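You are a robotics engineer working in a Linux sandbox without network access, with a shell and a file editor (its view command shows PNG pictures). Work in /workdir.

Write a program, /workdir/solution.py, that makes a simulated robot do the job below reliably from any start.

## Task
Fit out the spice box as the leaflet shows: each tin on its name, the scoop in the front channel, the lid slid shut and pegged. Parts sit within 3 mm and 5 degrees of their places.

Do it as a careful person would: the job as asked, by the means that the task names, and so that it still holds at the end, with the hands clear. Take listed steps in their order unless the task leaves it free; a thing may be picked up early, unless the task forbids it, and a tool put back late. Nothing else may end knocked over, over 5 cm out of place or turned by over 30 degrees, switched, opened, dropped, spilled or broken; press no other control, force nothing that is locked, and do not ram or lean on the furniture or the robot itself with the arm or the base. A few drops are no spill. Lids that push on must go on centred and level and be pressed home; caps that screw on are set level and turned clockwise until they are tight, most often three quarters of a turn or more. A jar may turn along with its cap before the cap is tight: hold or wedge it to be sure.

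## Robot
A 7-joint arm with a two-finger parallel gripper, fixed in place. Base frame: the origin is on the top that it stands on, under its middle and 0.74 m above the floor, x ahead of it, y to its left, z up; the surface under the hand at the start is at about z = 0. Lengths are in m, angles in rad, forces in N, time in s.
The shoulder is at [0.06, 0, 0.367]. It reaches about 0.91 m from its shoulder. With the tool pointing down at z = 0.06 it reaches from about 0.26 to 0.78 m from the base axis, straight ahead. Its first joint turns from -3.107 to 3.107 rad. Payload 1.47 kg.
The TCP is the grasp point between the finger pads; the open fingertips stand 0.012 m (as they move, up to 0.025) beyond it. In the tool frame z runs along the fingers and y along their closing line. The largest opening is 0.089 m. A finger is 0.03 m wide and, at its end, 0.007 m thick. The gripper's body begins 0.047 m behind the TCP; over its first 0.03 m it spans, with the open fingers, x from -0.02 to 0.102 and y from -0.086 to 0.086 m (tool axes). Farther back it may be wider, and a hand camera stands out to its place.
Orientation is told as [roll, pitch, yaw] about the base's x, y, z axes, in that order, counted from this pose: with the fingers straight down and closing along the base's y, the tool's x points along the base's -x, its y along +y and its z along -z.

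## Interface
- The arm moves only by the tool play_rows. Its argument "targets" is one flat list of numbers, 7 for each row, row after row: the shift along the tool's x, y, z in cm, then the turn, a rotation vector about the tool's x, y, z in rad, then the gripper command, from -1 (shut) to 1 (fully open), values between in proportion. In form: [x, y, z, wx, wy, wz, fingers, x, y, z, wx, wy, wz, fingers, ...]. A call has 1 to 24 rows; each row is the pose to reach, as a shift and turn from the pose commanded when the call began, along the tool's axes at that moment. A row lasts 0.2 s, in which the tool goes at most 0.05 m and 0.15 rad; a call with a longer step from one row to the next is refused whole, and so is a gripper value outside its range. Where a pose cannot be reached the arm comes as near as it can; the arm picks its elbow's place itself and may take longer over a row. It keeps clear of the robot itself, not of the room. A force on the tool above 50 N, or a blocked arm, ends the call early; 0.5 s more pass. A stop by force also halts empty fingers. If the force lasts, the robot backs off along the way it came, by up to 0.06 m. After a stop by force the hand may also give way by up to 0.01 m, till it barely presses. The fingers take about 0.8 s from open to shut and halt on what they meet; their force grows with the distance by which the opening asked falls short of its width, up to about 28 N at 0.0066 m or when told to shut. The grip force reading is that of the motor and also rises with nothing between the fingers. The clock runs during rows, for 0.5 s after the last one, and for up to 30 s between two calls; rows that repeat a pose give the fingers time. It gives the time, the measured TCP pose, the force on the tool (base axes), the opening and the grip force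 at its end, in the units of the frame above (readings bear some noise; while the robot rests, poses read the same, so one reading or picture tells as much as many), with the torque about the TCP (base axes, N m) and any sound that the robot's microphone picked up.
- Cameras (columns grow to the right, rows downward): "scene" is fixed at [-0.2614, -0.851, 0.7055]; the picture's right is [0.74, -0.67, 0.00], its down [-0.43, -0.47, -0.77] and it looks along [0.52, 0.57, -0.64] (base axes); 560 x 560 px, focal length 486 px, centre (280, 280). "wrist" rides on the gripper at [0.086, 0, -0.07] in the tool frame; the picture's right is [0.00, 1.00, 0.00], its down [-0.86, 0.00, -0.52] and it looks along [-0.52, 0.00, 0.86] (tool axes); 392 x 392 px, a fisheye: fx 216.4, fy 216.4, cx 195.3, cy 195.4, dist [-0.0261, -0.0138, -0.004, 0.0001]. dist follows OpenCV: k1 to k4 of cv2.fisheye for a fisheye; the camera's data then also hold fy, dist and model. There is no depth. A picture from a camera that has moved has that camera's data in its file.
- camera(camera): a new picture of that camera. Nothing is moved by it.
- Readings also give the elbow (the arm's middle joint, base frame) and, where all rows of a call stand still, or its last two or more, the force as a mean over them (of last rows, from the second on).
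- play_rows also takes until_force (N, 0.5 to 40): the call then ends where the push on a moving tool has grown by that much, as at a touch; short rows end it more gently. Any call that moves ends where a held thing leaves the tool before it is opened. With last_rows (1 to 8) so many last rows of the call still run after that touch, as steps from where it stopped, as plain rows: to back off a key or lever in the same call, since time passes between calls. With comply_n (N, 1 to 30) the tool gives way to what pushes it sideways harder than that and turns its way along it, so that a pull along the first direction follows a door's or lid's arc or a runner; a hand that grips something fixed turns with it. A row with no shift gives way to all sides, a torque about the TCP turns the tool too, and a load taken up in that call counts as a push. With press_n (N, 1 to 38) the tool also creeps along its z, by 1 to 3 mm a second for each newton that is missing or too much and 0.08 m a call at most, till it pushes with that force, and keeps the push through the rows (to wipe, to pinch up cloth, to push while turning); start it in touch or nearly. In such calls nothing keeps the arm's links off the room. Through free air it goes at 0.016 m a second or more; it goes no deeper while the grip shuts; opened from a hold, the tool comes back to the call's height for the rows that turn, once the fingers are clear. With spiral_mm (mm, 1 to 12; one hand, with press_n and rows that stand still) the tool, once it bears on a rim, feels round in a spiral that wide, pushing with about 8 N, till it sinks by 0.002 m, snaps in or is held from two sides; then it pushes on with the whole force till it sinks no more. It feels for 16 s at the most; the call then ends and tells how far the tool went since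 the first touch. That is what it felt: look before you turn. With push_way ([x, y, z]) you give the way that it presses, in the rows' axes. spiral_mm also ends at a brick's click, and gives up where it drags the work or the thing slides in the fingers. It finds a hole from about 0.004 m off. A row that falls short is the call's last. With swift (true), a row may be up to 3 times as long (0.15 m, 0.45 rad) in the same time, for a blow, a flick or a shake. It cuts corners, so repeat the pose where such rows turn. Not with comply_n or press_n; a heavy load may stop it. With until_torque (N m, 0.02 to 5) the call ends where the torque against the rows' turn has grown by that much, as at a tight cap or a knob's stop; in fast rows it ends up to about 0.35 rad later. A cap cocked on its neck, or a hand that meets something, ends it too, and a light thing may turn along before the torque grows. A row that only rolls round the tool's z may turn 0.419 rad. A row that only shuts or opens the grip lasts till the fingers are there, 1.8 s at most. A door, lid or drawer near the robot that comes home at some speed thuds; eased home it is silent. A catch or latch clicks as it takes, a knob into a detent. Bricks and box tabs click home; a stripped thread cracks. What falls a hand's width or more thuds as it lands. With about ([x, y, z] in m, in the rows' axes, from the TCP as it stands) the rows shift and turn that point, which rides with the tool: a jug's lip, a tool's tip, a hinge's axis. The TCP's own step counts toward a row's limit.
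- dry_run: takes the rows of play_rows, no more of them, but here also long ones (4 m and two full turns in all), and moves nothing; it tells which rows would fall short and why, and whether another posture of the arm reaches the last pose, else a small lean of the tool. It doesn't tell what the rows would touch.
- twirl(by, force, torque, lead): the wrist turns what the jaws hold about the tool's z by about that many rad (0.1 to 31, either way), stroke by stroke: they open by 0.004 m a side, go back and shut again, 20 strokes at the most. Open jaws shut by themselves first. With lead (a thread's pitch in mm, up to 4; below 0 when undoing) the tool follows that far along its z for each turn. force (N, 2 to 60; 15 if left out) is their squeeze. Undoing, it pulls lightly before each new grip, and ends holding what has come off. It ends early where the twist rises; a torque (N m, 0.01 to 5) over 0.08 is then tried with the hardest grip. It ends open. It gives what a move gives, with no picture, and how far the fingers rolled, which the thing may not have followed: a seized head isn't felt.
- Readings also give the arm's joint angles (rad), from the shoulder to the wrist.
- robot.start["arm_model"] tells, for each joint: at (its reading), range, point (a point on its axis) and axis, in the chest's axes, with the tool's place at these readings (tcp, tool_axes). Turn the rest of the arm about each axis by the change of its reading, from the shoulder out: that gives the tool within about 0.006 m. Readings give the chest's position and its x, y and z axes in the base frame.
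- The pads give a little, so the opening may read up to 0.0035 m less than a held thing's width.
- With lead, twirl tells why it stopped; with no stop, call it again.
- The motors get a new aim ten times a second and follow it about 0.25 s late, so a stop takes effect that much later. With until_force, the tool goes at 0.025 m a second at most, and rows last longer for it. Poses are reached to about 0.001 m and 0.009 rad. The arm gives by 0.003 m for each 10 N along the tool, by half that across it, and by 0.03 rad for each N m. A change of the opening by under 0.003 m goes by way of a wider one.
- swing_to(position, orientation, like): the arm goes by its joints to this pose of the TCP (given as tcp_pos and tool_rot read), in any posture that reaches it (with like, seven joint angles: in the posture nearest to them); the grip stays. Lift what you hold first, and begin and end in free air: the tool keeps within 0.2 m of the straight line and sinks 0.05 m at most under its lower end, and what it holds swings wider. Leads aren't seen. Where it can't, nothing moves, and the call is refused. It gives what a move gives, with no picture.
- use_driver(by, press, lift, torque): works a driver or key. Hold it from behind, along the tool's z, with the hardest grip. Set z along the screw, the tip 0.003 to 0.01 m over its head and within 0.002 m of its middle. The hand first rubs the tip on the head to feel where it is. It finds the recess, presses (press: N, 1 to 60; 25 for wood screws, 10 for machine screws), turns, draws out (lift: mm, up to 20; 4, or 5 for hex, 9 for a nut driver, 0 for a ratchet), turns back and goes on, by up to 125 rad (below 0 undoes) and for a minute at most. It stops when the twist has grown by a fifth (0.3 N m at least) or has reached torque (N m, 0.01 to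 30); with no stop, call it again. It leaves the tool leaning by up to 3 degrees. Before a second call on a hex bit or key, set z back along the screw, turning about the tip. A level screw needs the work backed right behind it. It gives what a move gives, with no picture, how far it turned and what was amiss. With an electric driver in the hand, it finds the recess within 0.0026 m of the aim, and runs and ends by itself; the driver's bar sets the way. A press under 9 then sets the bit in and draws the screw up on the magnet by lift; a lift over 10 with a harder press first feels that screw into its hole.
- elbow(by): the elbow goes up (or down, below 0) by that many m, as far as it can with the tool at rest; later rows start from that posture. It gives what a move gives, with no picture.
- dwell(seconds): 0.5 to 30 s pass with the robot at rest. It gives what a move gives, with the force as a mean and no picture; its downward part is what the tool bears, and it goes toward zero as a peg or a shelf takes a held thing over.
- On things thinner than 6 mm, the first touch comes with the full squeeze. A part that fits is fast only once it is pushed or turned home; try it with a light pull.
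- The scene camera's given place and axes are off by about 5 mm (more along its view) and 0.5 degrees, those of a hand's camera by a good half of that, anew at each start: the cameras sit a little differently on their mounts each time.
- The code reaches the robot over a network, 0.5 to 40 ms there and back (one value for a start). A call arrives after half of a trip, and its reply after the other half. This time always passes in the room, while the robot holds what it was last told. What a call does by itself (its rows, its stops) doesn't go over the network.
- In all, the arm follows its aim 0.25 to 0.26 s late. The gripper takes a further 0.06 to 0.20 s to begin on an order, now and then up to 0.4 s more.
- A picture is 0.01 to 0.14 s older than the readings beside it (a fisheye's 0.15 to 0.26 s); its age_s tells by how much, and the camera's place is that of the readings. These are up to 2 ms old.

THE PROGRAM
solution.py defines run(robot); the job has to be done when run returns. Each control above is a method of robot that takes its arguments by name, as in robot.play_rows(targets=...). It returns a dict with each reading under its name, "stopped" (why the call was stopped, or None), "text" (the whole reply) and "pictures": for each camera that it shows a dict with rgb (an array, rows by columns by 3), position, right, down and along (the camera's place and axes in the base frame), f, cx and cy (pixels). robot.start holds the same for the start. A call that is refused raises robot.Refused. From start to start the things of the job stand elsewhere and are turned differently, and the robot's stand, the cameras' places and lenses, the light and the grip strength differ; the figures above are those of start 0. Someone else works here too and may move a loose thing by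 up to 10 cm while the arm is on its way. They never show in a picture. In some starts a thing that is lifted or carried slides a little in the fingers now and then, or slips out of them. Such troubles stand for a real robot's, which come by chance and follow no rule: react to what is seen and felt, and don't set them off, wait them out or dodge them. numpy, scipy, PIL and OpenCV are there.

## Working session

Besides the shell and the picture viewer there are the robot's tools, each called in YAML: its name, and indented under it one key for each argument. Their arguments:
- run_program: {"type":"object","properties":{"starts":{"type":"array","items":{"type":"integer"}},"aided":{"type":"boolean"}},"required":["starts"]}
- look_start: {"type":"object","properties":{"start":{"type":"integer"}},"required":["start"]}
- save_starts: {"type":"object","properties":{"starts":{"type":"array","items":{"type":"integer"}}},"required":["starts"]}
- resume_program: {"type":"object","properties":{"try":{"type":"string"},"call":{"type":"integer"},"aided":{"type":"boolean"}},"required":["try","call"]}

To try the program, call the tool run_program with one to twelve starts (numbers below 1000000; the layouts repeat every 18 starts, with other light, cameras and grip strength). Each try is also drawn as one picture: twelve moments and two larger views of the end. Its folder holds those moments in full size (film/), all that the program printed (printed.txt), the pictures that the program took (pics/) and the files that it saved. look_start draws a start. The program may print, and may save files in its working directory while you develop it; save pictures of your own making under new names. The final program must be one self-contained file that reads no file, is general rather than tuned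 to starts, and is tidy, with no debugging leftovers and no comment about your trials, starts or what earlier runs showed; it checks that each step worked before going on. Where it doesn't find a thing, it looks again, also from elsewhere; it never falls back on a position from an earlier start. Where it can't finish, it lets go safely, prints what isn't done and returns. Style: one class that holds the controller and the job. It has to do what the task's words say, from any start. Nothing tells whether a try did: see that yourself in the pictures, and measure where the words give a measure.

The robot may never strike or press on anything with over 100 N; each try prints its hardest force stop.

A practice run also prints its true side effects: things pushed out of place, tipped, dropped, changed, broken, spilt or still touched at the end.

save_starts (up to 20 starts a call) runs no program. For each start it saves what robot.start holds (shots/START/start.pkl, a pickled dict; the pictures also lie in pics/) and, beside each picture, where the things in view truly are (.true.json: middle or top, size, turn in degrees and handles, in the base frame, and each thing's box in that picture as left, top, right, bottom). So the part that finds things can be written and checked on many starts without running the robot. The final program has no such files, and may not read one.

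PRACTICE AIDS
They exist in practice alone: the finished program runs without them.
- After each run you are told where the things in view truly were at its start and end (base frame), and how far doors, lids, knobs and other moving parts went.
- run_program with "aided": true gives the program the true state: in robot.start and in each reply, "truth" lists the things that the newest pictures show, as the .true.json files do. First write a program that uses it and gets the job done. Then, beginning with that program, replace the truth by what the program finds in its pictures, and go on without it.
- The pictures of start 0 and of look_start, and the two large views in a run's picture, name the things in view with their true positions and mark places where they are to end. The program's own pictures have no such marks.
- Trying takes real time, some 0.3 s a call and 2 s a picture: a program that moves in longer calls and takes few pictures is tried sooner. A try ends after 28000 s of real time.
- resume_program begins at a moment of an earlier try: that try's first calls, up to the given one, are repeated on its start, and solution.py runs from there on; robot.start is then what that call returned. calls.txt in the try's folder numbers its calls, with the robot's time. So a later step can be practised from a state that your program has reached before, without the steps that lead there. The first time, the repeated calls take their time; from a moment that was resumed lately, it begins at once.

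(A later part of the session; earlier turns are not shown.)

View /workdir/v/s0.png

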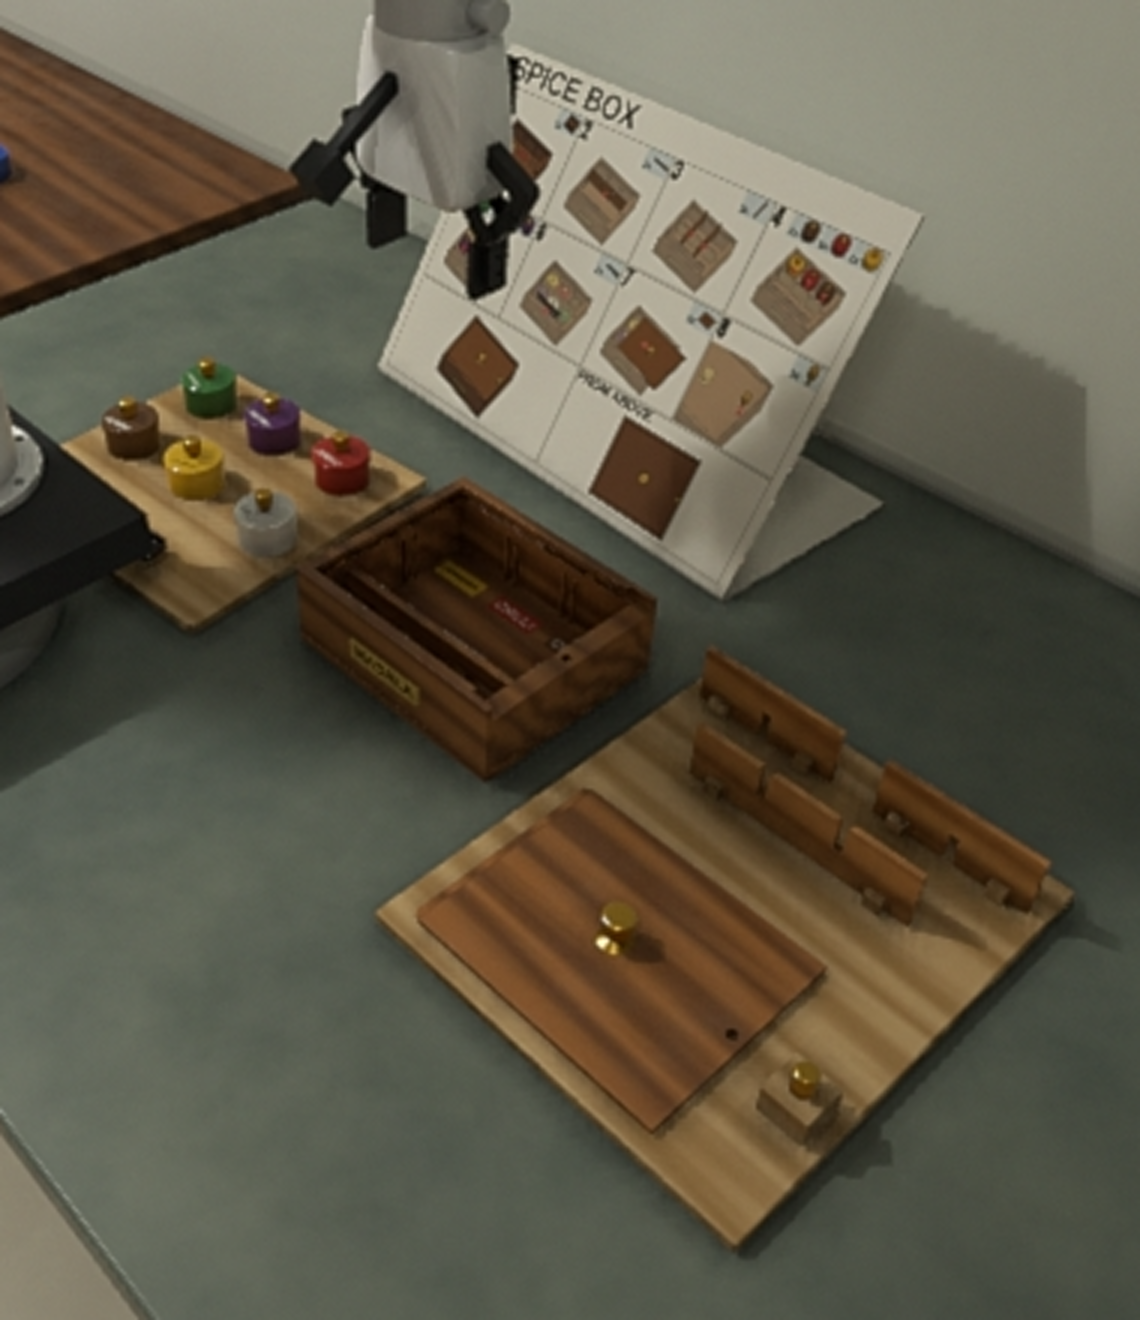

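View /workdir/v/sc0.png

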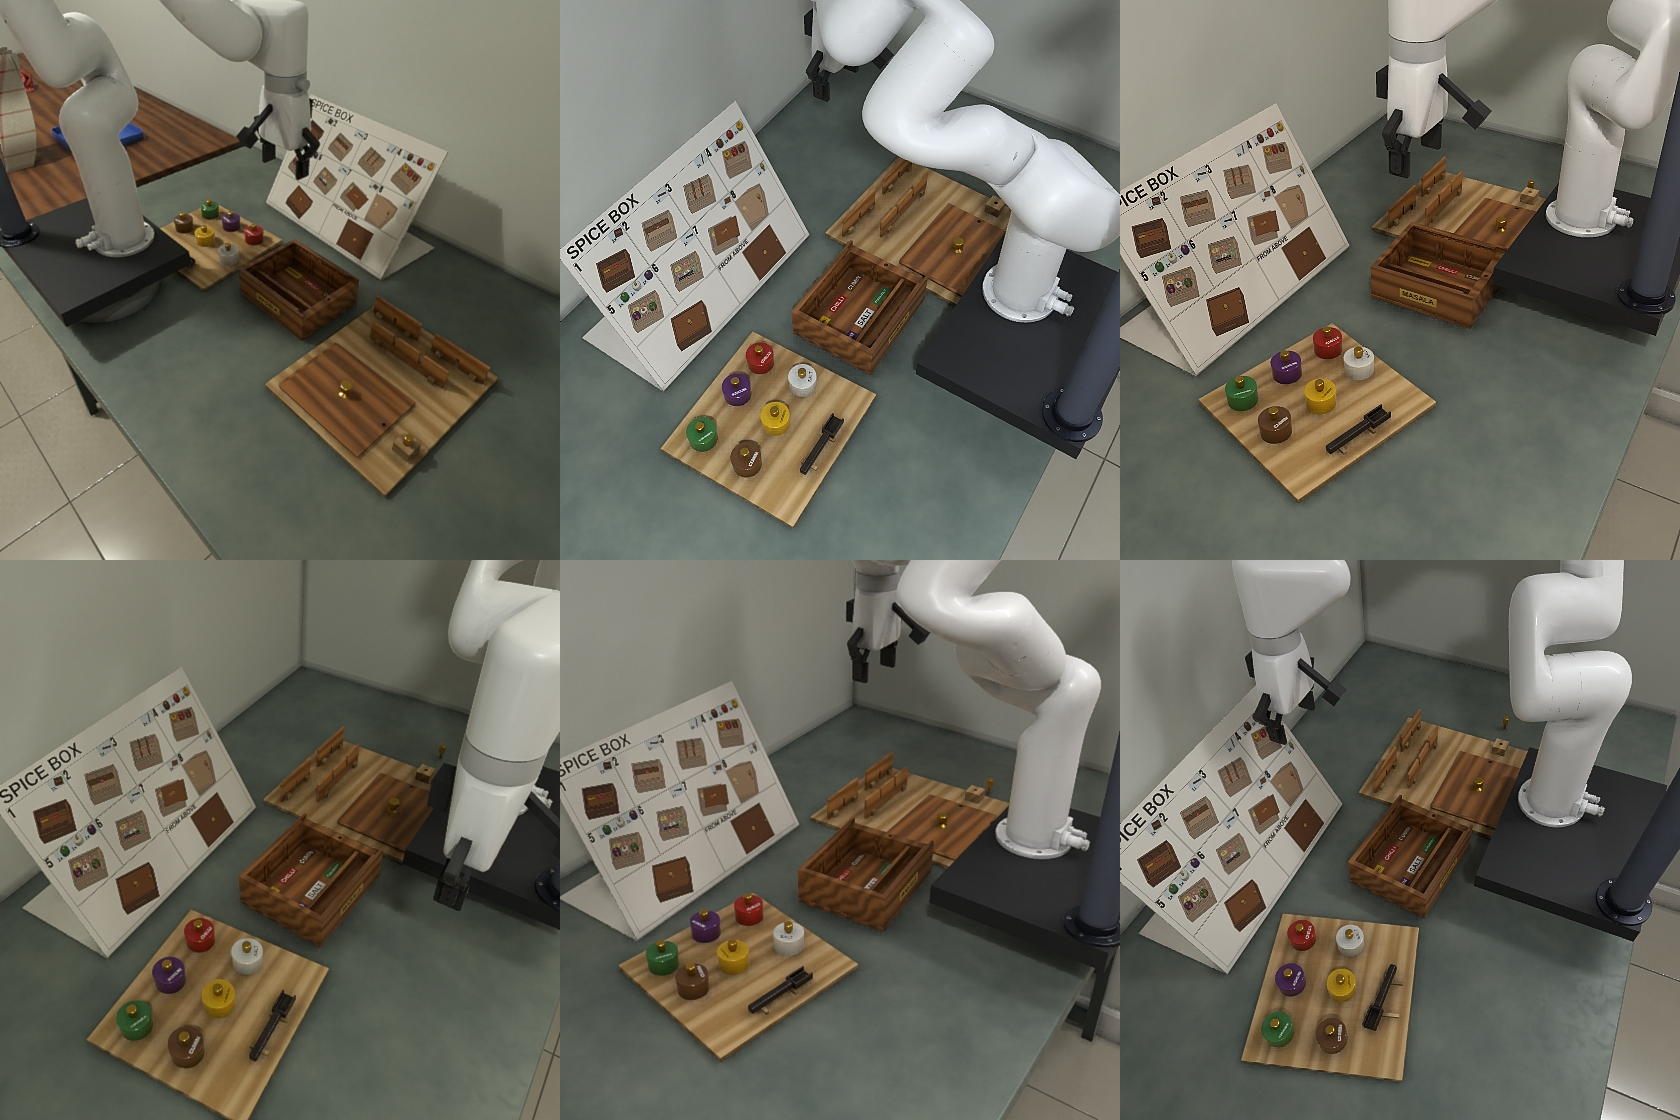

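View /workdir/v/sc1.png

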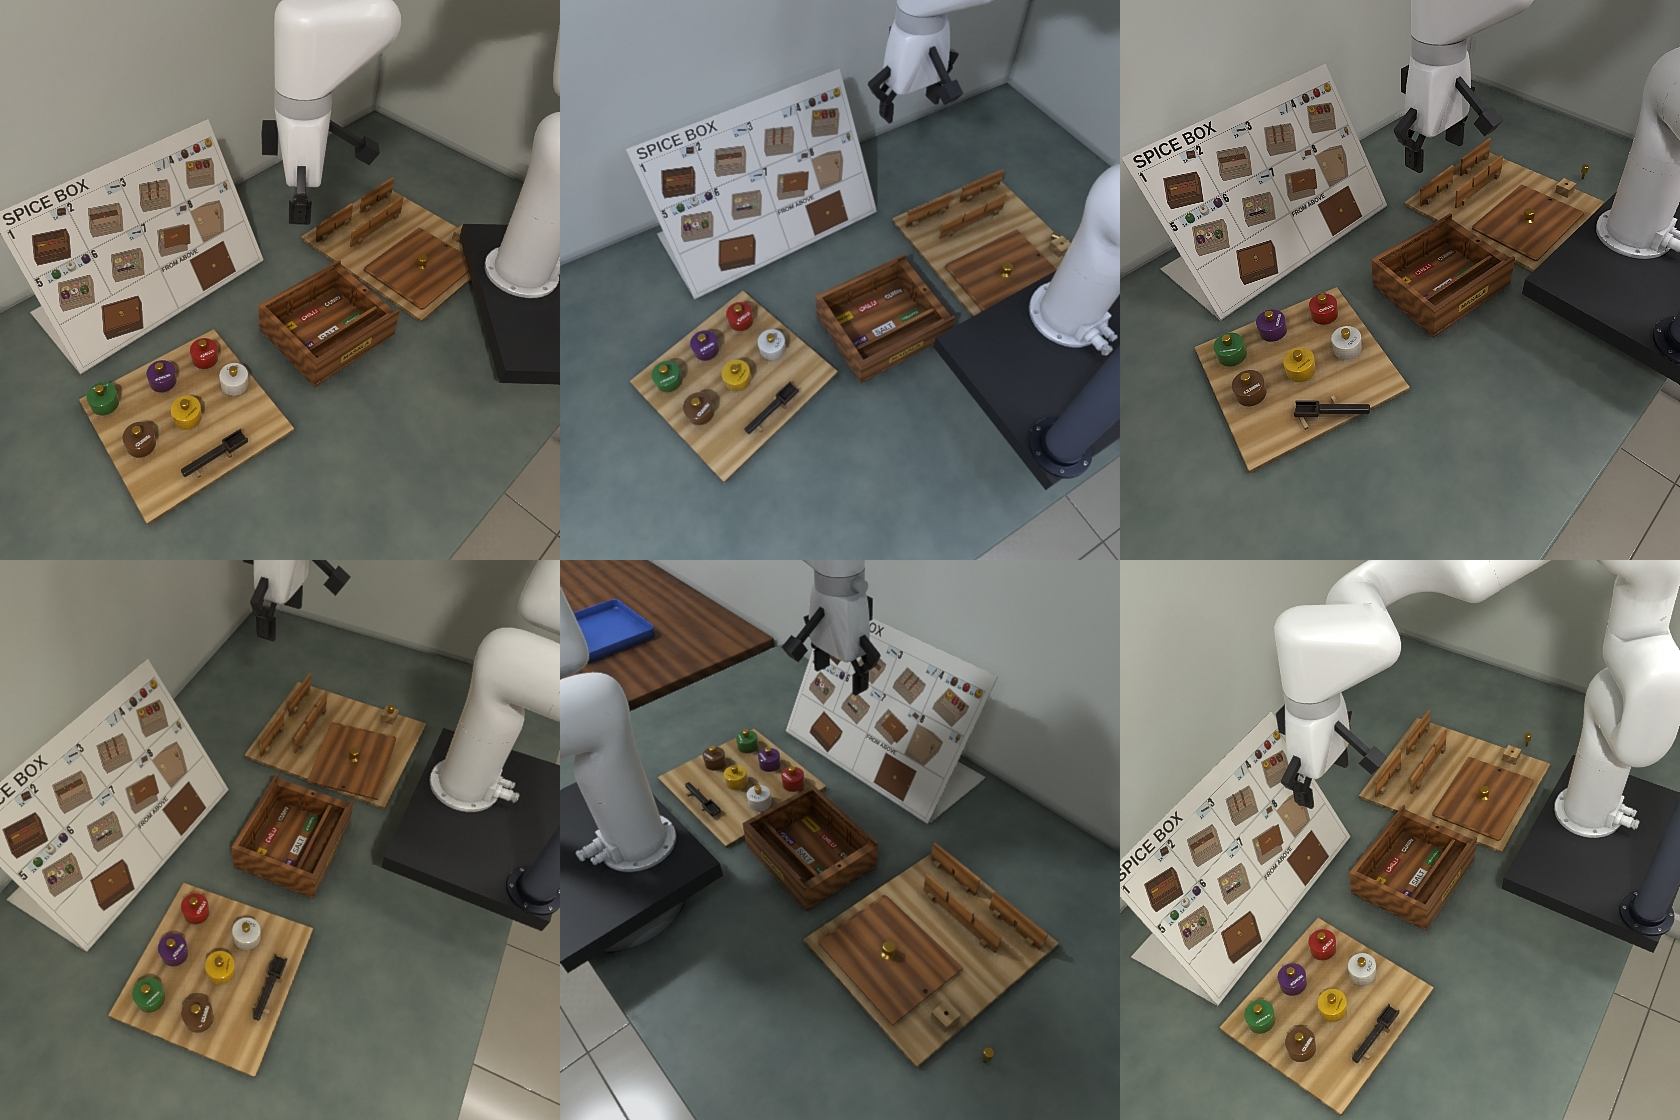

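View /workdir/v/sc2.png

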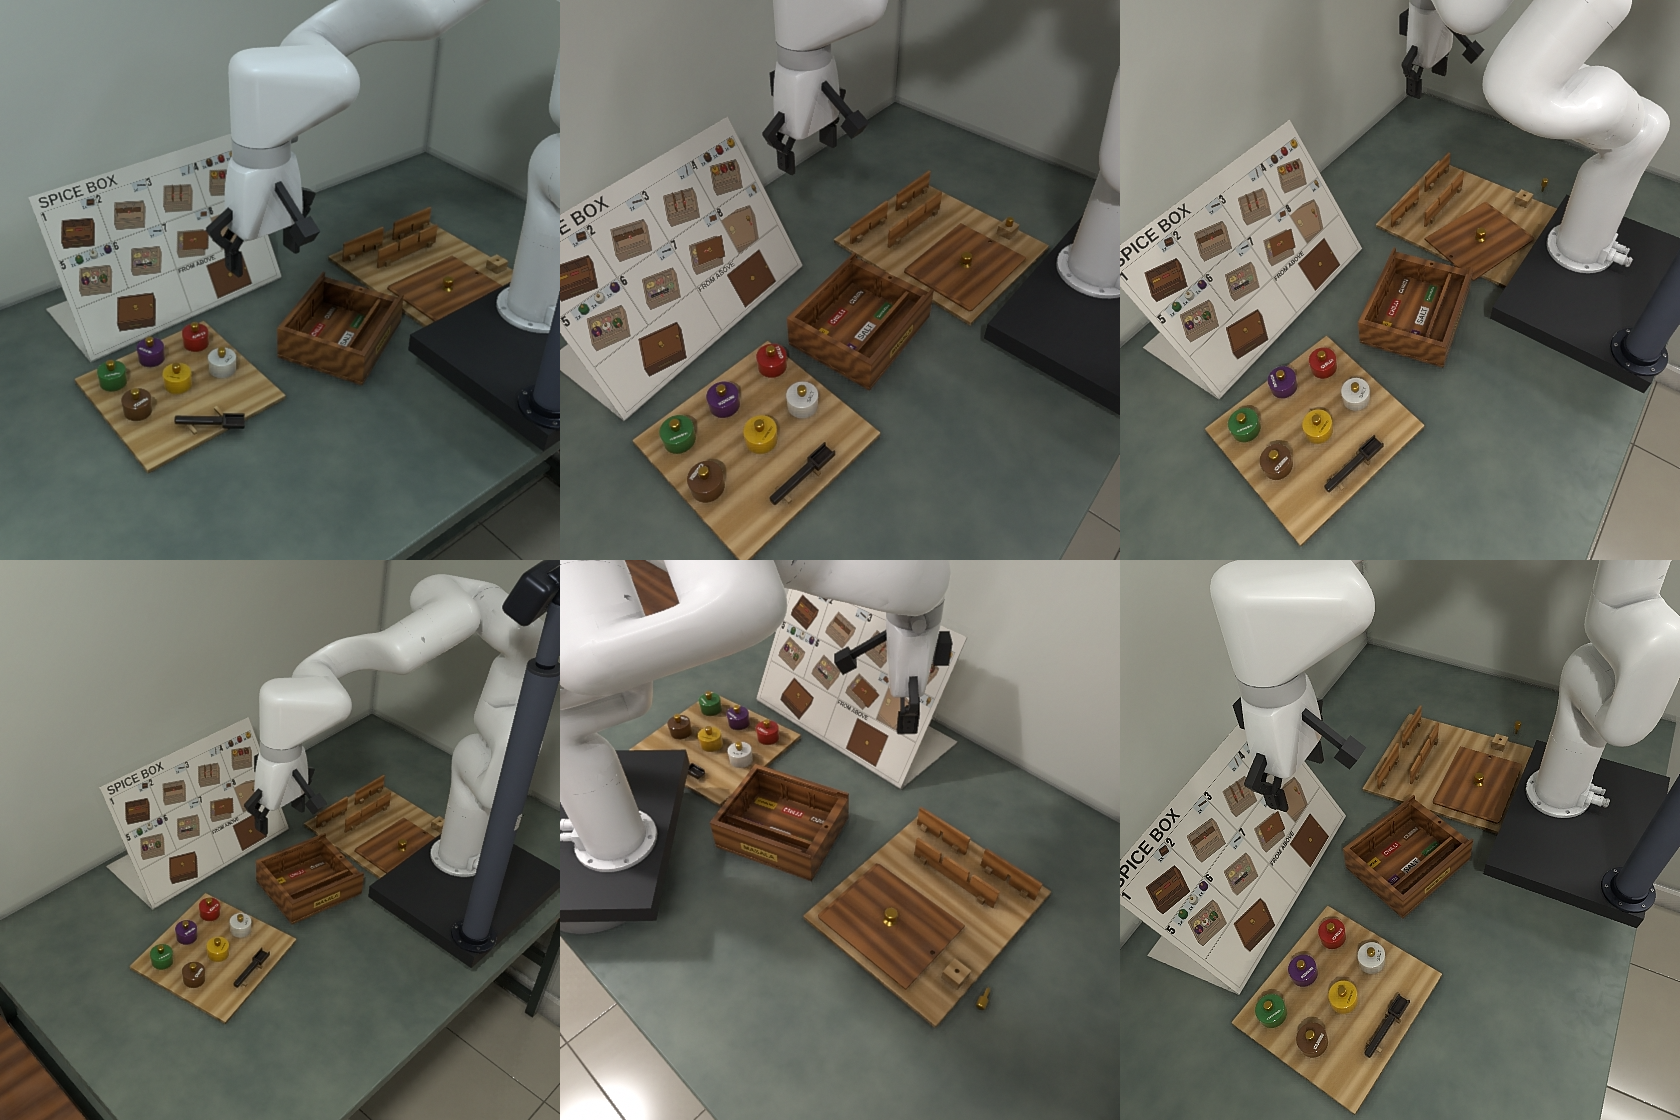

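```bash
cd /workdir; python3 -c "
import json
from collections import defaultdict
D=defaultdict(list)
for i in range(18):
    seen={}
    for c in ('scene','wrist'):
        for t in json.load(open(f'shots/{i}/pics/000_{c}.true.json'))['things']:
            seen[(t['name'],tuple(t['centre']))]=t
    for t in seen.values(): D[t['name']].append((i,t))
for n,l in D.items():
    if 'tin' in n and n not in('tin board','chilli tin'): continue
    print(n)
    for i,t in l: print('  ',i,t['centre'],t['size'],t['yaw'],t['tilt'],t['foot_top_z'],[k for k in t if k not in ('name','centre','size','yaw','tilt','foot_top_z','box')] or '')
"
```

```text
spice box
   0 [0.28, -0.307, 0.035] [0.191, 0.161, 0.069] -90.0 0 [0.0, 0.069] 
   1 [0.296, 0.128, 0.035] [0.191, 0.161, 0.069] -90.0 0 [0.0, 0.069] 
   2 [0.248, 0.191, 0.035] [0.191, 0.161, 0.069] -178.0 0 [0.0, 0.069] 
   3 [0.264, 0.293, 0.035] [0.191, 0.161, 0.069] -93.0 0 [0.0, 0.069] 
   4 [0.287, 0.159, 0.035] [0.191, 0.161, 0.069] -85.0 0 [0.0, 0.069] 
   5 [0.274, 0.172, 0.035] [0.191, 0.161, 0.069] -96.0 0 [0.0, 0.069] 
   6 [0.403, 0.068, 0.035] [0.191, 0.161, 0.069] -141.0 0 [0.0, 0.069] 
   7 [0.247, 0.242, 0.035] [0.191, 0.161, 0.069] -91.0 0 [0.0, 0.069] 
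   8 [0.286, 0.236, 0.035] [0.191, 0.161, 0.069] -97.0 0 [0.0, 0.069] 
   9 [0.313, 0.196, 0.035] [0.191, 0.161, 0.069] -88.0 0 [0.0, 0.069] 
   10 [0.307, -0.151, 0.035] [0.191, 0.161, 0.069] -93.0 0 [0.0, 0.069] 
   11 [0.309, 0.222, 0.035] [0.191, 0.161, 0.069] -92.0 0 [0.0, 0.069] 
   12 [0.284, 0.235, 0.035] [0.191, 0.161, 0.069] -63.0 0 [0.0, 0.069] 
   13 [0.328, 0.28, 0.035] [0.191, 0.161, 0.069] -86.0 0 [0.0, 0.069] 
   14 [0.274, 0.238, 0.035] [0.191, 0.161, 0.069] -77.0 0 [0.0, 0.069] 
   15 [0.293, 0.242, 0.035] [0.191, 0.161, 0.069] -103.0 0 [0.0, 0.069] 
   16 [0.314, 0.098, 0.035] [0.191, 0.161, 0.069] -25.0 0 [0.0, 0.069] 
   17 [0.289, 0.208, 0.035] [0.191, 0.161, 0.069] -112.0 0 [0.0, 0.069] 
long divider
   0 [0.301, -0.572, 0.032] [0.165, 0.005, 0.044] -90.0 0 [0.01, 0.054] 
   1 [0.353, -0.13, 0.032] [0.165, 0.005, 0.044] -93.0 0 [0.01, 0.054] 
   2 [0.356, -0.047, 0.032] [0.165, 0.005, 0.044] -90.0 0 [0.01, 0.054] 
   3 [0.364, 0.011, 0.032] [0.165, 0.005, 0.044] -91.0 0 [0.01, 0.054] 
   4 [0.404, -0.099, 0.032] [0.165, 0.005, 0.044] -89.0 0 [0.01, 0.054] 
   5 [0.354, -0.086, 0.032] [0.165, 0.005, 0.044] -90.0 0 [0.01, 0.054] 
   6 [0.289, -0.214, 0.032] [0.165, 0.005, 0.044] -135.0 0 [0.01, 0.054] 
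   7 [0.355, -0.052, 0.032] [0.165, 0.005, 0.044] -91.0 0 [0.01, 0.054] 
   8 [0.402, -0.031, 0.032] [0.165, 0.005, 0.044] -88.0 0 [0.01, 0.054] 
   9 [0.41, -0.097, 0.032] [0.165, 0.005, 0.044] -90.0 0 [0.01, 0.054] 
   10 [0.399, -0.431, 0.032] [0.165, 0.005, 0.044] -93.0 0 [0.01, 0.054] 
   11 [0.412, -0.04, 0.032] [0.165, 0.005, 0.044] -89.0 0 [0.01, 0.054] 
   12 [0.406, -0.047, 0.032] [0.165, 0.005, 0.044] -90.0 0 [0.01, 0.054] 
   13 [0.408, 0.005, 0.032] [0.165, 0.005, 0.044] -93.0 0 [0.01, 0.054] 
   14 [0.379, -0.054, 0.032] [0.165, 0.005, 0.044] -91.0 0 [0.01, 0.054] 
   15 [0.359, -0.041, 0.032] [0.165, 0.005, 0.044] -92.0 0 [0.01, 0.054] 
   16 [0.608, -0.022, 0.032] [0.165, 0.005, 0.044] -44.0 0 [0.01, 0.054] 
   17 [0.366, -0.066, 0.032] [0.165, 0.005, 0.044] -89.0 0 [0.01, 0.054] 
short divider
   0 [0.361, -0.502, 0.032] [0.108, 0.005, 0.044] -90.0 0 [0.01, 0.054] 
   0 [0.36, -0.642, 0.032] [0.108, 0.005, 0.044] -90.0 0 [0.01, 0.054] 
   1 [0.417, -0.063, 0.032] [0.108, 0.005, 0.044] -93.0 0 [0.01, 0.054] 
   1 [0.409, -0.203, 0.032] [0.108, 0.005, 0.044] -93.0 0 [0.01, 0.054] 
   2 [0.416, 0.023, 0.032] [0.108, 0.005, 0.044] -90.0 0 [0.01, 0.054] 
   2 [0.416, -0.117, 0.032] [0.108, 0.005, 0.044] -90.0 0 [0.01, 0.054] 
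   3 [0.426, 0.08, 0.032] [0.108, 0.005, 0.044] -91.0 0 [0.01, 0.054] 
   3 [0.423, -0.06, 0.032] [0.108, 0.005, 0.044] -91.0 0 [0.01, 0.054] 
   4 [0.463, -0.028, 0.032] [0.108, 0.005, 0.044] -89.0 0 [0.01, 0.054] 
   4 [0.465, -0.168, 0.032] [0.108, 0.005, 0.044] -89.0 0 [0.01, 0.054] 
   5 [0.415, -0.016, 0.032] [0.108, 0.005, 0.044] -90.0 0 [0.01, 0.054] 
   5 [0.414, -0.156, 0.032] [0.108, 0.005, 0.044] -90.0 0 [0.01, 0.054] 
   6 [0.381, -0.207, 0.032] [0.108, 0.005, 0.044] -135.0 0 [0.01, 0.054] 
   6 [0.282, -0.306, 0.032] [0.108, 0.005, 0.044] -135.0 0 [0.01, 0.054] 
   7 [0.416, 0.018, 0.032] [0.108, 0.005, 0.044] -91.0 0 [0.01, 0.054] 
   7 [0.414, -0.122, 0.032] [0.108, 0.005, 0.044] -91.0 0 [0.01, 0.054] 
   8 [0.46, 0.041, 0.032] [0.108, 0.005, 0.044] -88.0 0 [0.01, 0.054] 
   8 [0.464, -0.099, 0.032] [0.108, 0.005, 0.044] -88.0 0 [0.01, 0.054] 
   9 [0.47, -0.028, 0.032] [0.108, 0.005, 0.044] -90.0 0 [0.01, 0.054] 
   9 [0.47, -0.168, 0.032] [0.108, 0.005, 0.044] -90.0 0 [0.01, 0.054] 
   10 [0.462, -0.364, 0.032] [0.108, 0.005, 0.044] -93.0 0 [0.01, 0.054] 
   10 [0.455, -0.503, 0.032] [0.108, 0.005, 0.044] -93.0 0 [0.01, 0.054] 
   11 [0.47, 0.032, 0.032] [0.108, 0.005, 0.044] -89.0 0 [0.01, 0.054] 
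   11 [0.473, -0.108, 0.032] [0.108, 0.005, 0.044] -89.0 0 [0.01, 0.054] 
   12 [0.466, 0.023, 0.032] [0.108, 0.005, 0.044] -90.0 0 [0.01, 0.054] 
   12 [0.466, -0.117, 0.032] [0.108, 0.005, 0.044] -90.0 0 [0.01, 0.054] 
   13 [0.471, 0.072, 0.032] [0.108, 0.005, 0.044] -93.0 0 [0.01, 0.054] 
   13 [0.464, -0.068, 0.032] [0.108, 0.005, 0.044] -93.0 0 [0.01, 0.054] 
   14 [0.44, 0.016, 0.032] [0.108, 0.005, 0.044] -91.0 0 [0.01, 0.054] 
   14 [0.438, -0.124, 0.032] [0.108, 0.005, 0.044] -91.0 0 [0.01, 0.054] 
   15 [0.421, 0.028, 0.032] [0.108, 0.005, 0.044] -92.0 0 [0.01, 0.054] 
   15 [0.417, -0.112, 0.032] [0.108, 0.005, 0.044] -92.0 0 [0.01, 0.054] 
   16 [0.6, 0.07, 0.032] [0.108, 0.005, 0.044] -44.0 0 [0.01, 0.054] 
   16 [0.7, -0.028, 0.032] [0.108, 0.005, 0.044] -44.0 0 [0.01, 0.054] 
   17 [0.425, 0.005, 0.032] [0.108, 0.005, 0.044] -89.0 0 [0.01, 0.054] 
   17 [0.427, -0.135, 0.032] [0.108, 0.005, 0.044] -89.0 0 [0.01, 0.054] 
chilli tin
   0 [0.341, -0.092, 0.033] [0.047, 0.047, 0.046] -88.0 0 [0.01, 0.056] 
   1 [0.385, 0.308, 0.033] [0.047, 0.047, 0.046] -90.0 0 [0.01, 0.056] 
   2 [0.327, 0.435, 0.033] [0.047, 0.047, 0.046] -110.0 0 [0.01, 0.056] 
   3 [0.352, 0.488, 0.033] [0.047, 0.047, 0.046] -87.0 0 [0.01, 0.056] 
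   4 [0.392, 0.349, 0.033] [0.047, 0.047, 0.046] -103.0 0 [0.01, 0.056] 
   5 [0.384, 0.403, 0.033] [0.047, 0.047, 0.046] -75.0 0 [0.01, 0.056] 
   6 [0.619, 0.142, 0.033] [0.047, 0.047, 0.046] -145.0 0 [0.01, 0.056] 
   7 [0.385, 0.463, 0.033] [0.047, 0.047, 0.046] -76.0 0 [0.01, 0.056] 
   8 [0.386, 0.43, 0.033] [0.047, 0.047, 0.046] -109.0 0 [0.01, 0.056] 
   9 [0.4, 0.41, 0.033] [0.047, 0.047, 0.046] -87.0 0 [0.01, 0.056] 
   10 [0.401, 0.019, 0.033] [0.047, 0.047, 0.046] -92.0 0 [0.01, 0.056] 
   11 [0.371, 0.444, 0.033] [0.047, 0.047, 0.046] -98.0 0 [0.01, 0.056] 
   12 [0.421, 0.457, 0.033] [0.047, 0.047, 0.046] -91.0 0 [0.01, 0.056] 
   13 [0.384, 0.435, 0.033] [0.047, 0.047, 0.046] -29.0 0 [0.01, 0.056] 
   14 [0.35, 0.43, 0.033] [0.047, 0.047, 0.046] -105.0 0 [0.01, 0.056] 
   15 [0.379, 0.469, 0.033] [0.047, 0.047, 0.046] -79.0 0 [0.01, 0.056] 
   16 [0.272, 0.353, 0.033] [0.047, 0.047, 0.046] -39.0 0 [0.01, 0.056] 
   17 [0.348, 0.415, 0.033] [0.047, 0.047, 0.046] -101.0 0 [0.01, 0.056] 
spice scoop
   0 [0.165, -0.022, 0.022] [0.11, 0.022, 0.012] -86.0 0 [0.016, 0.028] 
   1 [0.212, 0.383, 0.022] [0.11, 0.022, 0.012] -88.0 0 [0.016, 0.028] 
   2 [0.191, 0.566, 0.022] [0.11, 0.022, 0.012] -108.0 0 [0.016, 0.028] 
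   3 [0.176, 0.554, 0.022] [0.11, 0.022, 0.012] -85.0 0 [0.016, 0.028] 
   4 [0.241, 0.462, 0.022] [0.11, 0.022, 0.012] -101.0 0 [0.016, 0.028] 
   5 [0.212, 0.445, 0.021] [0.11, 0.022, 0.012] 93.0 13 [0.01, 0.033] 
   6 [0.581, 0.327, 0.022] [0.11, 0.022, 0.012] -143.0 0 [0.016, 0.028] 
   7 [0.199, 0.495, 0.022] [0.11, 0.022, 0.012] -74.0 0 [0.016, 0.028] 
   8 [0.235, 0.552, 0.022] [0.11, 0.022, 0.012] 42.0 0 [0.016, 0.028] 
   9 [0.224, 0.477, 0.022] [0.11, 0.022, 0.012] -85.0 0 [0.016, 0.028] 
   10 [0.232, 0.102, 0.022] [0.11, 0.022, 0.012] -90.0 0 [0.016, 0.028] 
   11 [0.211, 0.543, 0.022] [0.11, 0.022, 0.012] -96.0 0 [0.016, 0.028] 
   12 [0.238, 0.542, 0.021] [0.11, 0.022, 0.012] -123.0 18 [0.007, 0.035] 
   13 [0.219, 0.547, 0.022] [0.11, 0.022, 0.012] -94.0 0 [0.016, 0.028] 
   14 [0.202, 0.547, 0.022] [0.11, 0.022, 0.012] -103.0 0 [0.016, 0.028] 
   15 [0.195, 0.512, 0.022] [0.11, 0.022, 0.012] -77.0 0 [0.016, 0.028] 
   16 [0.105, 0.266, 0.022] [0.11, 0.022, 0.012] -37.0 0 [0.016, 0.028] 
   17 [0.193, 0.523, 0.022] [0.11, 0.022, 0.012] -99.0 0 [0.016, 0.028] 
sliding lid
   0 [0.164, -0.547, 0.024] [0.186, 0.15, 0.027] -90.0 0 [0.01, 0.037] 
   1 [0.217, -0.099, 0.024] [0.186, 0.15, 0.027] -93.0 0 [0.01, 0.037] 
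   2 [0.219, -0.023, 0.024] [0.186, 0.15, 0.027] -90.0 0 [0.01, 0.037] 
   3 [0.228, 0.038, 0.024] [0.186, 0.15, 0.027] -91.0 0 [0.01, 0.037] 
   4 [0.267, -0.078, 0.024] [0.186, 0.15, 0.027] -89.0 0 [0.01, 0.037] 
   5 [0.217, -0.061, 0.024] [0.186, 0.15, 0.027] -90.0 0 [0.01, 0.037] 
   6 [0.209, -0.101, 0.024] [0.186, 0.15, 0.027] -135.0 0 [0.01, 0.037] 
   7 [0.218, -0.026, 0.024] [0.186, 0.15, 0.027] -91.0 0 [0.01, 0.037] 
   8 [0.264, -0.011, 0.024] [0.186, 0.15, 0.027] -88.0 0 [0.01, 0.037] 
   9 [0.29, -0.054, 0.024] [0.186, 0.15, 0.027] 97.0 0 [0.01, 0.037] 
   10 [0.263, -0.4, 0.024] [0.186, 0.15, 0.027] -93.0 0 [0.01, 0.037] 
   11 [0.274, -0.019, 0.024] [0.186, 0.15, 0.027] -89.0 0 [0.01, 0.037] 
   12 [0.269, -0.023, 0.024] [0.186, 0.15, 0.027] -90.0 0 [0.01, 0.037] 
   13 [0.272, 0.036, 0.024] [0.186, 0.15, 0.027] -93.0 0 [0.01, 0.037] 
   14 [0.261, -0.002, 0.024] [0.186, 0.15, 0.027] 72.0 0 [0.01, 0.037] 
   15 [0.223, -0.013, 0.024] [0.186, 0.15, 0.027] -92.0 0 [0.01, 0.037] 
   16 [0.495, -0.103, 0.024] [0.186, 0.15, 0.027] -44.0 0 [0.01, 0.037] 
   17 [0.229, -0.044, 0.024] [0.186, 0.15, 0.027] -89.0 0 [0.01, 0.037] 
lid peg
   0 [0.155, -0.681, 0.029] [0.014, 0.014, 0.036] -90.0 0 [0.011, 0.047] 
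   1 [0.269, -0.336, 0.018] [0.014, 0.014, 0.036] -102.0 0 [0.0, 0.036] 
   2 [0.223, -0.192, 0.018] [0.014, 0.014, 0.036] 159.0 0 [0.0, 0.036] 
   3 [0.217, -0.19, 0.018] [0.014, 0.014, 0.036] 179.0 0 [0.0, 0.036] 
   4 [0.252, -0.263, 0.018] [0.014, 0.014, 0.036] 81.0 0 [0.0, 0.036] 
   5 [0.222, -0.281, 0.018] [0.014, 0.014, 0.036] -67.0 0 [0.0, 0.036] 
   7 [0.226, -0.178, 0.017] [0.014, 0.014, 0.036] 120.0 90 [0.009, 0.025] 
   8 [0.26, -0.224, 0.018] [0.014, 0.014, 0.036] -91.0 0 [0.0, 0.036] 
   9 [0.265, -0.207, 0.029] [0.014, 0.014, 0.036] -90.0 0 [0.011, 0.047] 
   10 [0.247, -0.612, 0.018] [0.014, 0.014, 0.036] 150.0 0 [0.0, 0.036] 
   11 [0.258, -0.214, 0.018] [0.014, 0.014, 0.036] 174.0 0 [0.0, 0.036] 
   12 [0.261, -0.233, 0.018] [0.014, 0.014, 0.036] -142.0 0 [0.0, 0.036] 
   13 [0.258, -0.098, 0.029] [0.014, 0.014, 0.036] -93.0 0 [0.011, 0.047] 
   14 [0.212, -0.232, 0.018] [0.014, 0.014, 0.036] -100.0 0 [0.0, 0.036] 
   15 [0.199, -0.2, 0.018] [0.014, 0.014, 0.036] 178.0 0 [0.0, 0.036] 
   16 [0.624, -0.235, 0.007] [0.014, 0.014, 0.036] 148.0 90 [-0.003, 0.016] 
   17 [0.199, -0.245, 0.018] [0.014, 0.014, 0.036] -175.0 0 [0.0, 0.036] 
spice box leaflet
   0 [0.566, -0.187, 0.133] [0.42, 0.193, 0.265] -94.0 0 [0.0, 0.265] 
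   1 [0.582, 0.225, 0.133] [0.42, 0.193, 0.265] -92.0 0 [0.0, 0.265] 
   2 [0.565, 0.365, 0.133] [0.42, 0.193, 0.265] -93.0 0 [0.0, 0.265] 
   5 [0.566, 0.298, 0.133] [0.42, 0.193, 0.265] -91.0 0 [0.0, 0.265] 
   6 [0.746, -0.038, 0.133] [0.42, 0.193, 0.265] -136.0 0 [0.0, 0.265] 
   7 [0.579, 0.309, 0.133] [0.42, 0.193, 0.265] -89.0 0 [0.0, 0.265] 
   8 [0.612, 0.344, 0.133] [0.42, 0.193, 0.265] -90.0 0 [0.0, 0.265] 
   9 [0.606, 0.334, 0.133] [0.42, 0.193, 0.265] -95.0 0 [0.0, 0.265] 
   10 [0.612, -0.026, 0.133] [0.42, 0.193, 0.265] -87.0 0 [0.0, 0.265] 
   11 [0.563, 0.406, 0.133] [0.42, 0.193, 0.265] -91.0 0 [0.0, 0.265] 
   12 [0.597, 0.418, 0.133] [0.42, 0.193, 0.265] -89.0 0 [0.0, 0.265] 
   13 [0.594, 0.441, 0.133] [0.42, 0.193, 0.265] -87.0 0 [0.0, 0.265] 
   15 [0.575, 0.338, 0.133] [0.42, 0.193, 0.265] -91.0 0 [0.0, 0.265] 
   16 [0.454, 0.419, 0.133] [0.42, 0.193, 0.265] -44.0 0 [0.0, 0.265] 
   17 [0.548, 0.364, 0.133] [0.42, 0.193, 0.265] -88.0 0 [0.0, 0.265] 
tin board
   0 [0.26, -0.015, 0.008] [0.26, 0.25, 0.016] -86.0 0 [0.0, 0.016] 
   2 [0.281, 0.537, 0.008] [0.26, 0.25, 0.016] -108.0 0 [0.0, 0.016] 
   3 [0.27, 0.563, 0.008] [0.26, 0.25, 0.016] -85.0 0 [0.0, 0.016] 
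   6 [0.639, 0.251, 0.008] [0.26, 0.25, 0.016] -143.0 0 [0.0, 0.016] 
   8 [0.338, 0.53, 0.008] [0.26, 0.25, 0.016] -107.0 0 [0.0, 0.016] 
   10 [0.327, 0.102, 0.008] [0.26, 0.25, 0.016] -90.0 0 [0.0, 0.016] 
   11 [0.305, 0.534, 0.008] [0.26, 0.25, 0.016] -96.0 0 [0.0, 0.016] 
   12 [0.345, 0.537, 0.008] [0.26, 0.25, 0.016] -89.0 0 [0.0, 0.016] 
   13 [0.314, 0.54, 0.008] [0.26, 0.25, 0.016] -94.0 0 [0.0, 0.016] 
   15 [0.288, 0.532, 0.008] [0.26, 0.25, 0.016] -77.0 0 [0.0, 0.016] 
   17 [0.287, 0.508, 0.008] [0.26, 0.25, 0.016] -99.0 0 [0.0, 0.016] 
divider board
   1 [0.288, -0.127, 0.016] [0.27, 0.32, 0.031] -93.0 0 [0.0, 0.031] 
   4 [0.339, -0.1, 0.016] [0.27, 0.32, 0.031] -89.0 0 [0.0, 0.031] 
   5 [0.289, -0.085, 0.016] [0.27, 0.32, 0.031] -90.0 0 [0.0, 0.031] 
   6 [0.243, -0.168, 0.016] [0.27, 0.32, 0.031] -135.0 0 [0.0, 0.031] 
   7 [0.29, -0.051, 0.016] [0.27, 0.32, 0.031] -91.0 0 [0.0, 0.031] 
   8 [0.337, -0.033, 0.016] [0.27, 0.32, 0.031] -88.0 0 [0.0, 0.031] 
   9 [0.345, -0.097, 0.016] [0.27, 0.32, 0.031] -90.0 0 [0.0, 0.031] 
   13 [0.343, 0.008, 0.016] [0.27, 0.32, 0.031] -93.0 0 [0.0, 0.031] 
   14 [0.314, -0.053, 0.016] [0.27, 0.32, 0.031] -91.0 0 [0.0, 0.031] 
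   16 [0.562, -0.068, 0.016] [0.27, 0.32, 0.031] -44.0 0 [0.0, 0.031] 
```

look_start:
  start: 5

```text
t: 0.0
tcp_pos: [0.5164, 0.1375, 0.2567]
tool_rot: [0.0, 0.0, 0.0]
ft_force: [-0.4, 0.6, -0.4]
ft_torque: [-0.01, -0.02, -0.01]
width: 0.0888
finger_force: 0.1
joint angles: [-1.023, 0.616, 1.482, 2.086, -0.7, 1.107, -2.342]
elbow: [0.1943, -0.1189, 0.6032]
chest position: [0.0002, -0.0002, 0.367]
chest axes: [[1.0, 0.0, 0.0], [0.0, 1.0, 0.0], [0.0, 0.0, 1.0]]
pictures: runs/002_start5/pics/000_scene.png, runs/002_start5/pics/000_wrist.png
```

View /workdir/runs/002_start5/pics/000_scene.png

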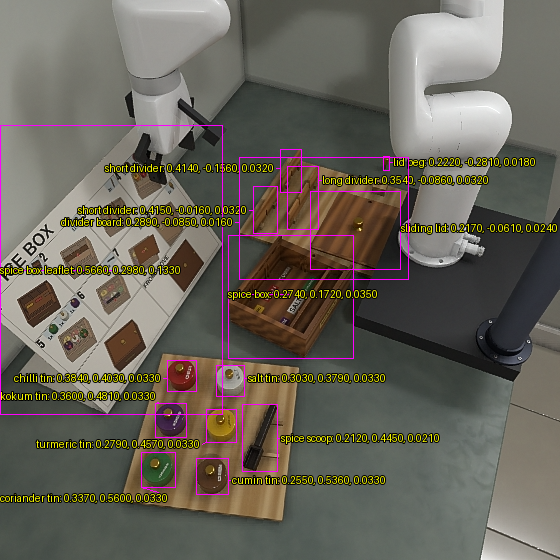

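```bash
cd /workdir; ls -R runs | head -30; python3 -c "
import pickle,cv2,numpy as np
ims=[]
for i in range(18):
    d=pickle.load(open(f'shots/{i}/start.pkl','rb'))
    ims.append(d['pictures']['wrist']['rgb'][:,:,::-1])
    print(i,d['joint angles'],d['chest position'], d['pictures']['wrist']['position']-np.array(d['tcp_pos']), d['pictures']['wrist']['along'],d['pictures']['wrist']['cx'],d['pictures']['wrist']['dist'])
cv2.imwrite(f'v/wr.png',np.vstack([np.hstack(ims[k*4:k*4+4]) for k in range(3)]))
"
```

```text
runs:
002_start5

runs/002_start5:
pics

runs/002_start5/pics:
000_scene.json
000_scene.png
000_wrist.json
000_wrist.png
0 [-0.901, -0.34, 0.262, 2.581, 0.112, 0.894, 2.417] [0.0, 0.0001, 0.3669] [-0.0865  0.0005  0.0701] [ 5.17e-01 -3.00e-04 -8.56e-01] 195.3 [-0.0261 -0.0138 -0.004   0.0001]
1 [1.031, 0.841, -1.595, 2.054, 0.894, 1.271, 2.215] [0.0, -0.0, 0.367] [-0.0855 -0.0003  0.07  ] [ 5.175e-01  7.000e-04 -8.557e-01] 195.3 [-0.0261 -0.0138 -0.004   0.0001]
2 [0.894, -0.401, 0.122, 2.435, 0.052, 1.107, -2.161] [0.0001, 0.0001, 0.367] [-0.0866  0.0008  0.0706] [ 0.5187  0.0011 -0.8549] 195.3 [-0.0261 -0.0138 -0.004   0.0001]
3 [1.593, -0.188, 0.086, 2.37, 0.019, 0.96, -1.475] [-0.0, -0.0, 0.367] [-0.0867 -0.0006  0.0692] [ 0.5172 -0.0012 -0.8558] 195.3 [-0.0261 -0.0138 -0.004   0.0001]
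4 [-1.812, -0.901, 1.281, 2.279, 0.883, 1.333, 2.173] [0.0001, -0.0001, 0.3671] [-0.0872 -0.0008  0.0703] [ 5.160e-01 -6.000e-04 -8.566e-01] 195.3 [-0.0261 -0.0138 -0.004   0.0001]
5 [-1.023, 0.616, 1.482, 2.086, -0.7, 1.107, -2.342] [0.0002, -0.0002, 0.367] [-0.0861 -0.0007  0.0701] [ 0.517   0.0012 -0.856 ] 195.3 [-0.0261 -0.0138 -0.004   0.0001]
6 [1.499, -0.644, -1.208, 2.286, -0.648, 1.199, -2.503] [0.0001, 0.0001, 0.3669] [-0.0861 -0.0009  0.0705] [ 0.5167 -0.0028 -0.8562] 195.3 [-0.0261 -0.0138 -0.004   0.0001]
7 [1.527, -0.595, -1.216, 2.304, -0.614, 1.15, -2.484] [-0.0001, 0.0002, 0.3671] [-0.0859 -0.001   0.0704] [ 5.180e-01  8.000e-04 -8.554e-01] 195.3 [-0.0261 -0.0138 -0.004   0.0001]
8 [0.812, -0.332, -0.14, 2.583, -0.058, 0.888, -2.426] [0.0, -0.0001, 0.3671] [-0.086   0.001   0.0705] [ 0.5161 -0.001  -0.8565] 195.3 [-0.0261 -0.0138 -0.004   0.0001]
9 [1.401, -0.845, -1.0, 2.262, -0.686, 1.459, -2.452] [0.0002, -0.0, 0.3669] [-0.0866 -0.0009  0.0704] [ 5.168e-01 -6.000e-04 -8.561e-01] 195.3 [-0.0261 -0.0138 -0.004   0.0001]
10 [1.403, 0.979, -1.888, 2.264, 0.925, 1.414, 2.238] [-0.0002, 0.0001, 0.3668] [-0.087   0.0002  0.0706] [ 0.5179 -0.0009 -0.8554] 195.3 [-0.0261 -0.0138 -0.004   0.0001]
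11 [0.684, 0.065, 0.098, 1.951, -0.007, 1.126, -2.356] [0.0001, 0.0, 0.3669] [-0.0851  0.0007  0.0703] [ 5.165e-01 -2.000e-04 -8.564e-01] 195.3 [-0.0261 -0.0138 -0.004   0.0001]
12 [1.133, 0.035, 0.103, 2.051, -0.003, 1.056, -1.904] [-0.0001, 0.0002, 0.3671] [-0.0861  0.0007  0.0703] [ 5.179e-01 -5.000e-04 -8.554e-01] 195.3 [-0.0261 -0.0138 -0.004   0.0001]
13 [0.138, 0.108, 0.367, 2.096, -0.047, 0.944, -2.611] [0.0, -0.0, 0.367] [-0.0871 -0.0008  0.0703] [ 0.5176  0.0016 -0.8556] 195.3 [-0.0261 -0.0138 -0.004   0.0001]
14 [-1.761, -0.953, 1.274, 2.276, 0.918, 1.375, 2.215] [-0.0001, -0.0, 0.367] [-0.0858  0.0007  0.0701] [ 0.5178  0.002  -0.8555] 195.3 [-0.0261 -0.0138 -0.004   0.0001]
15 [1.028, -0.141, 0.101, 2.169, 0.016, 1.114, -2.019] [0.0002, 0.0002, 0.367] [-0.0863 -0.001   0.0702] [ 0.517   0.0021 -0.856 ] 195.3 [-0.0261 -0.0138 -0.004   0.0001]
16 [-1.042, 0.637, 1.496, 2.084, -0.719, 1.122, -2.344] [-0.0001, -0.0001, 0.3671] [-0.0869 -0.0009  0.0703] [ 5.181e-01 -7.000e-04 -8.553e-01] 195.3 [-0.0261 -0.0138 -0.004   0.0001]
17 [0.696, 0.056, 0.113, 1.906, -0.007, 1.18, -2.33] [0.0001, 0.0001, 0.3669] [-0.0839 -0.0002  0.0684] [ 5.165e-01  3.000e-04 -8.563e-01] 195.3 [-0.0261 -0.0138 -0.004   0.0001]
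```

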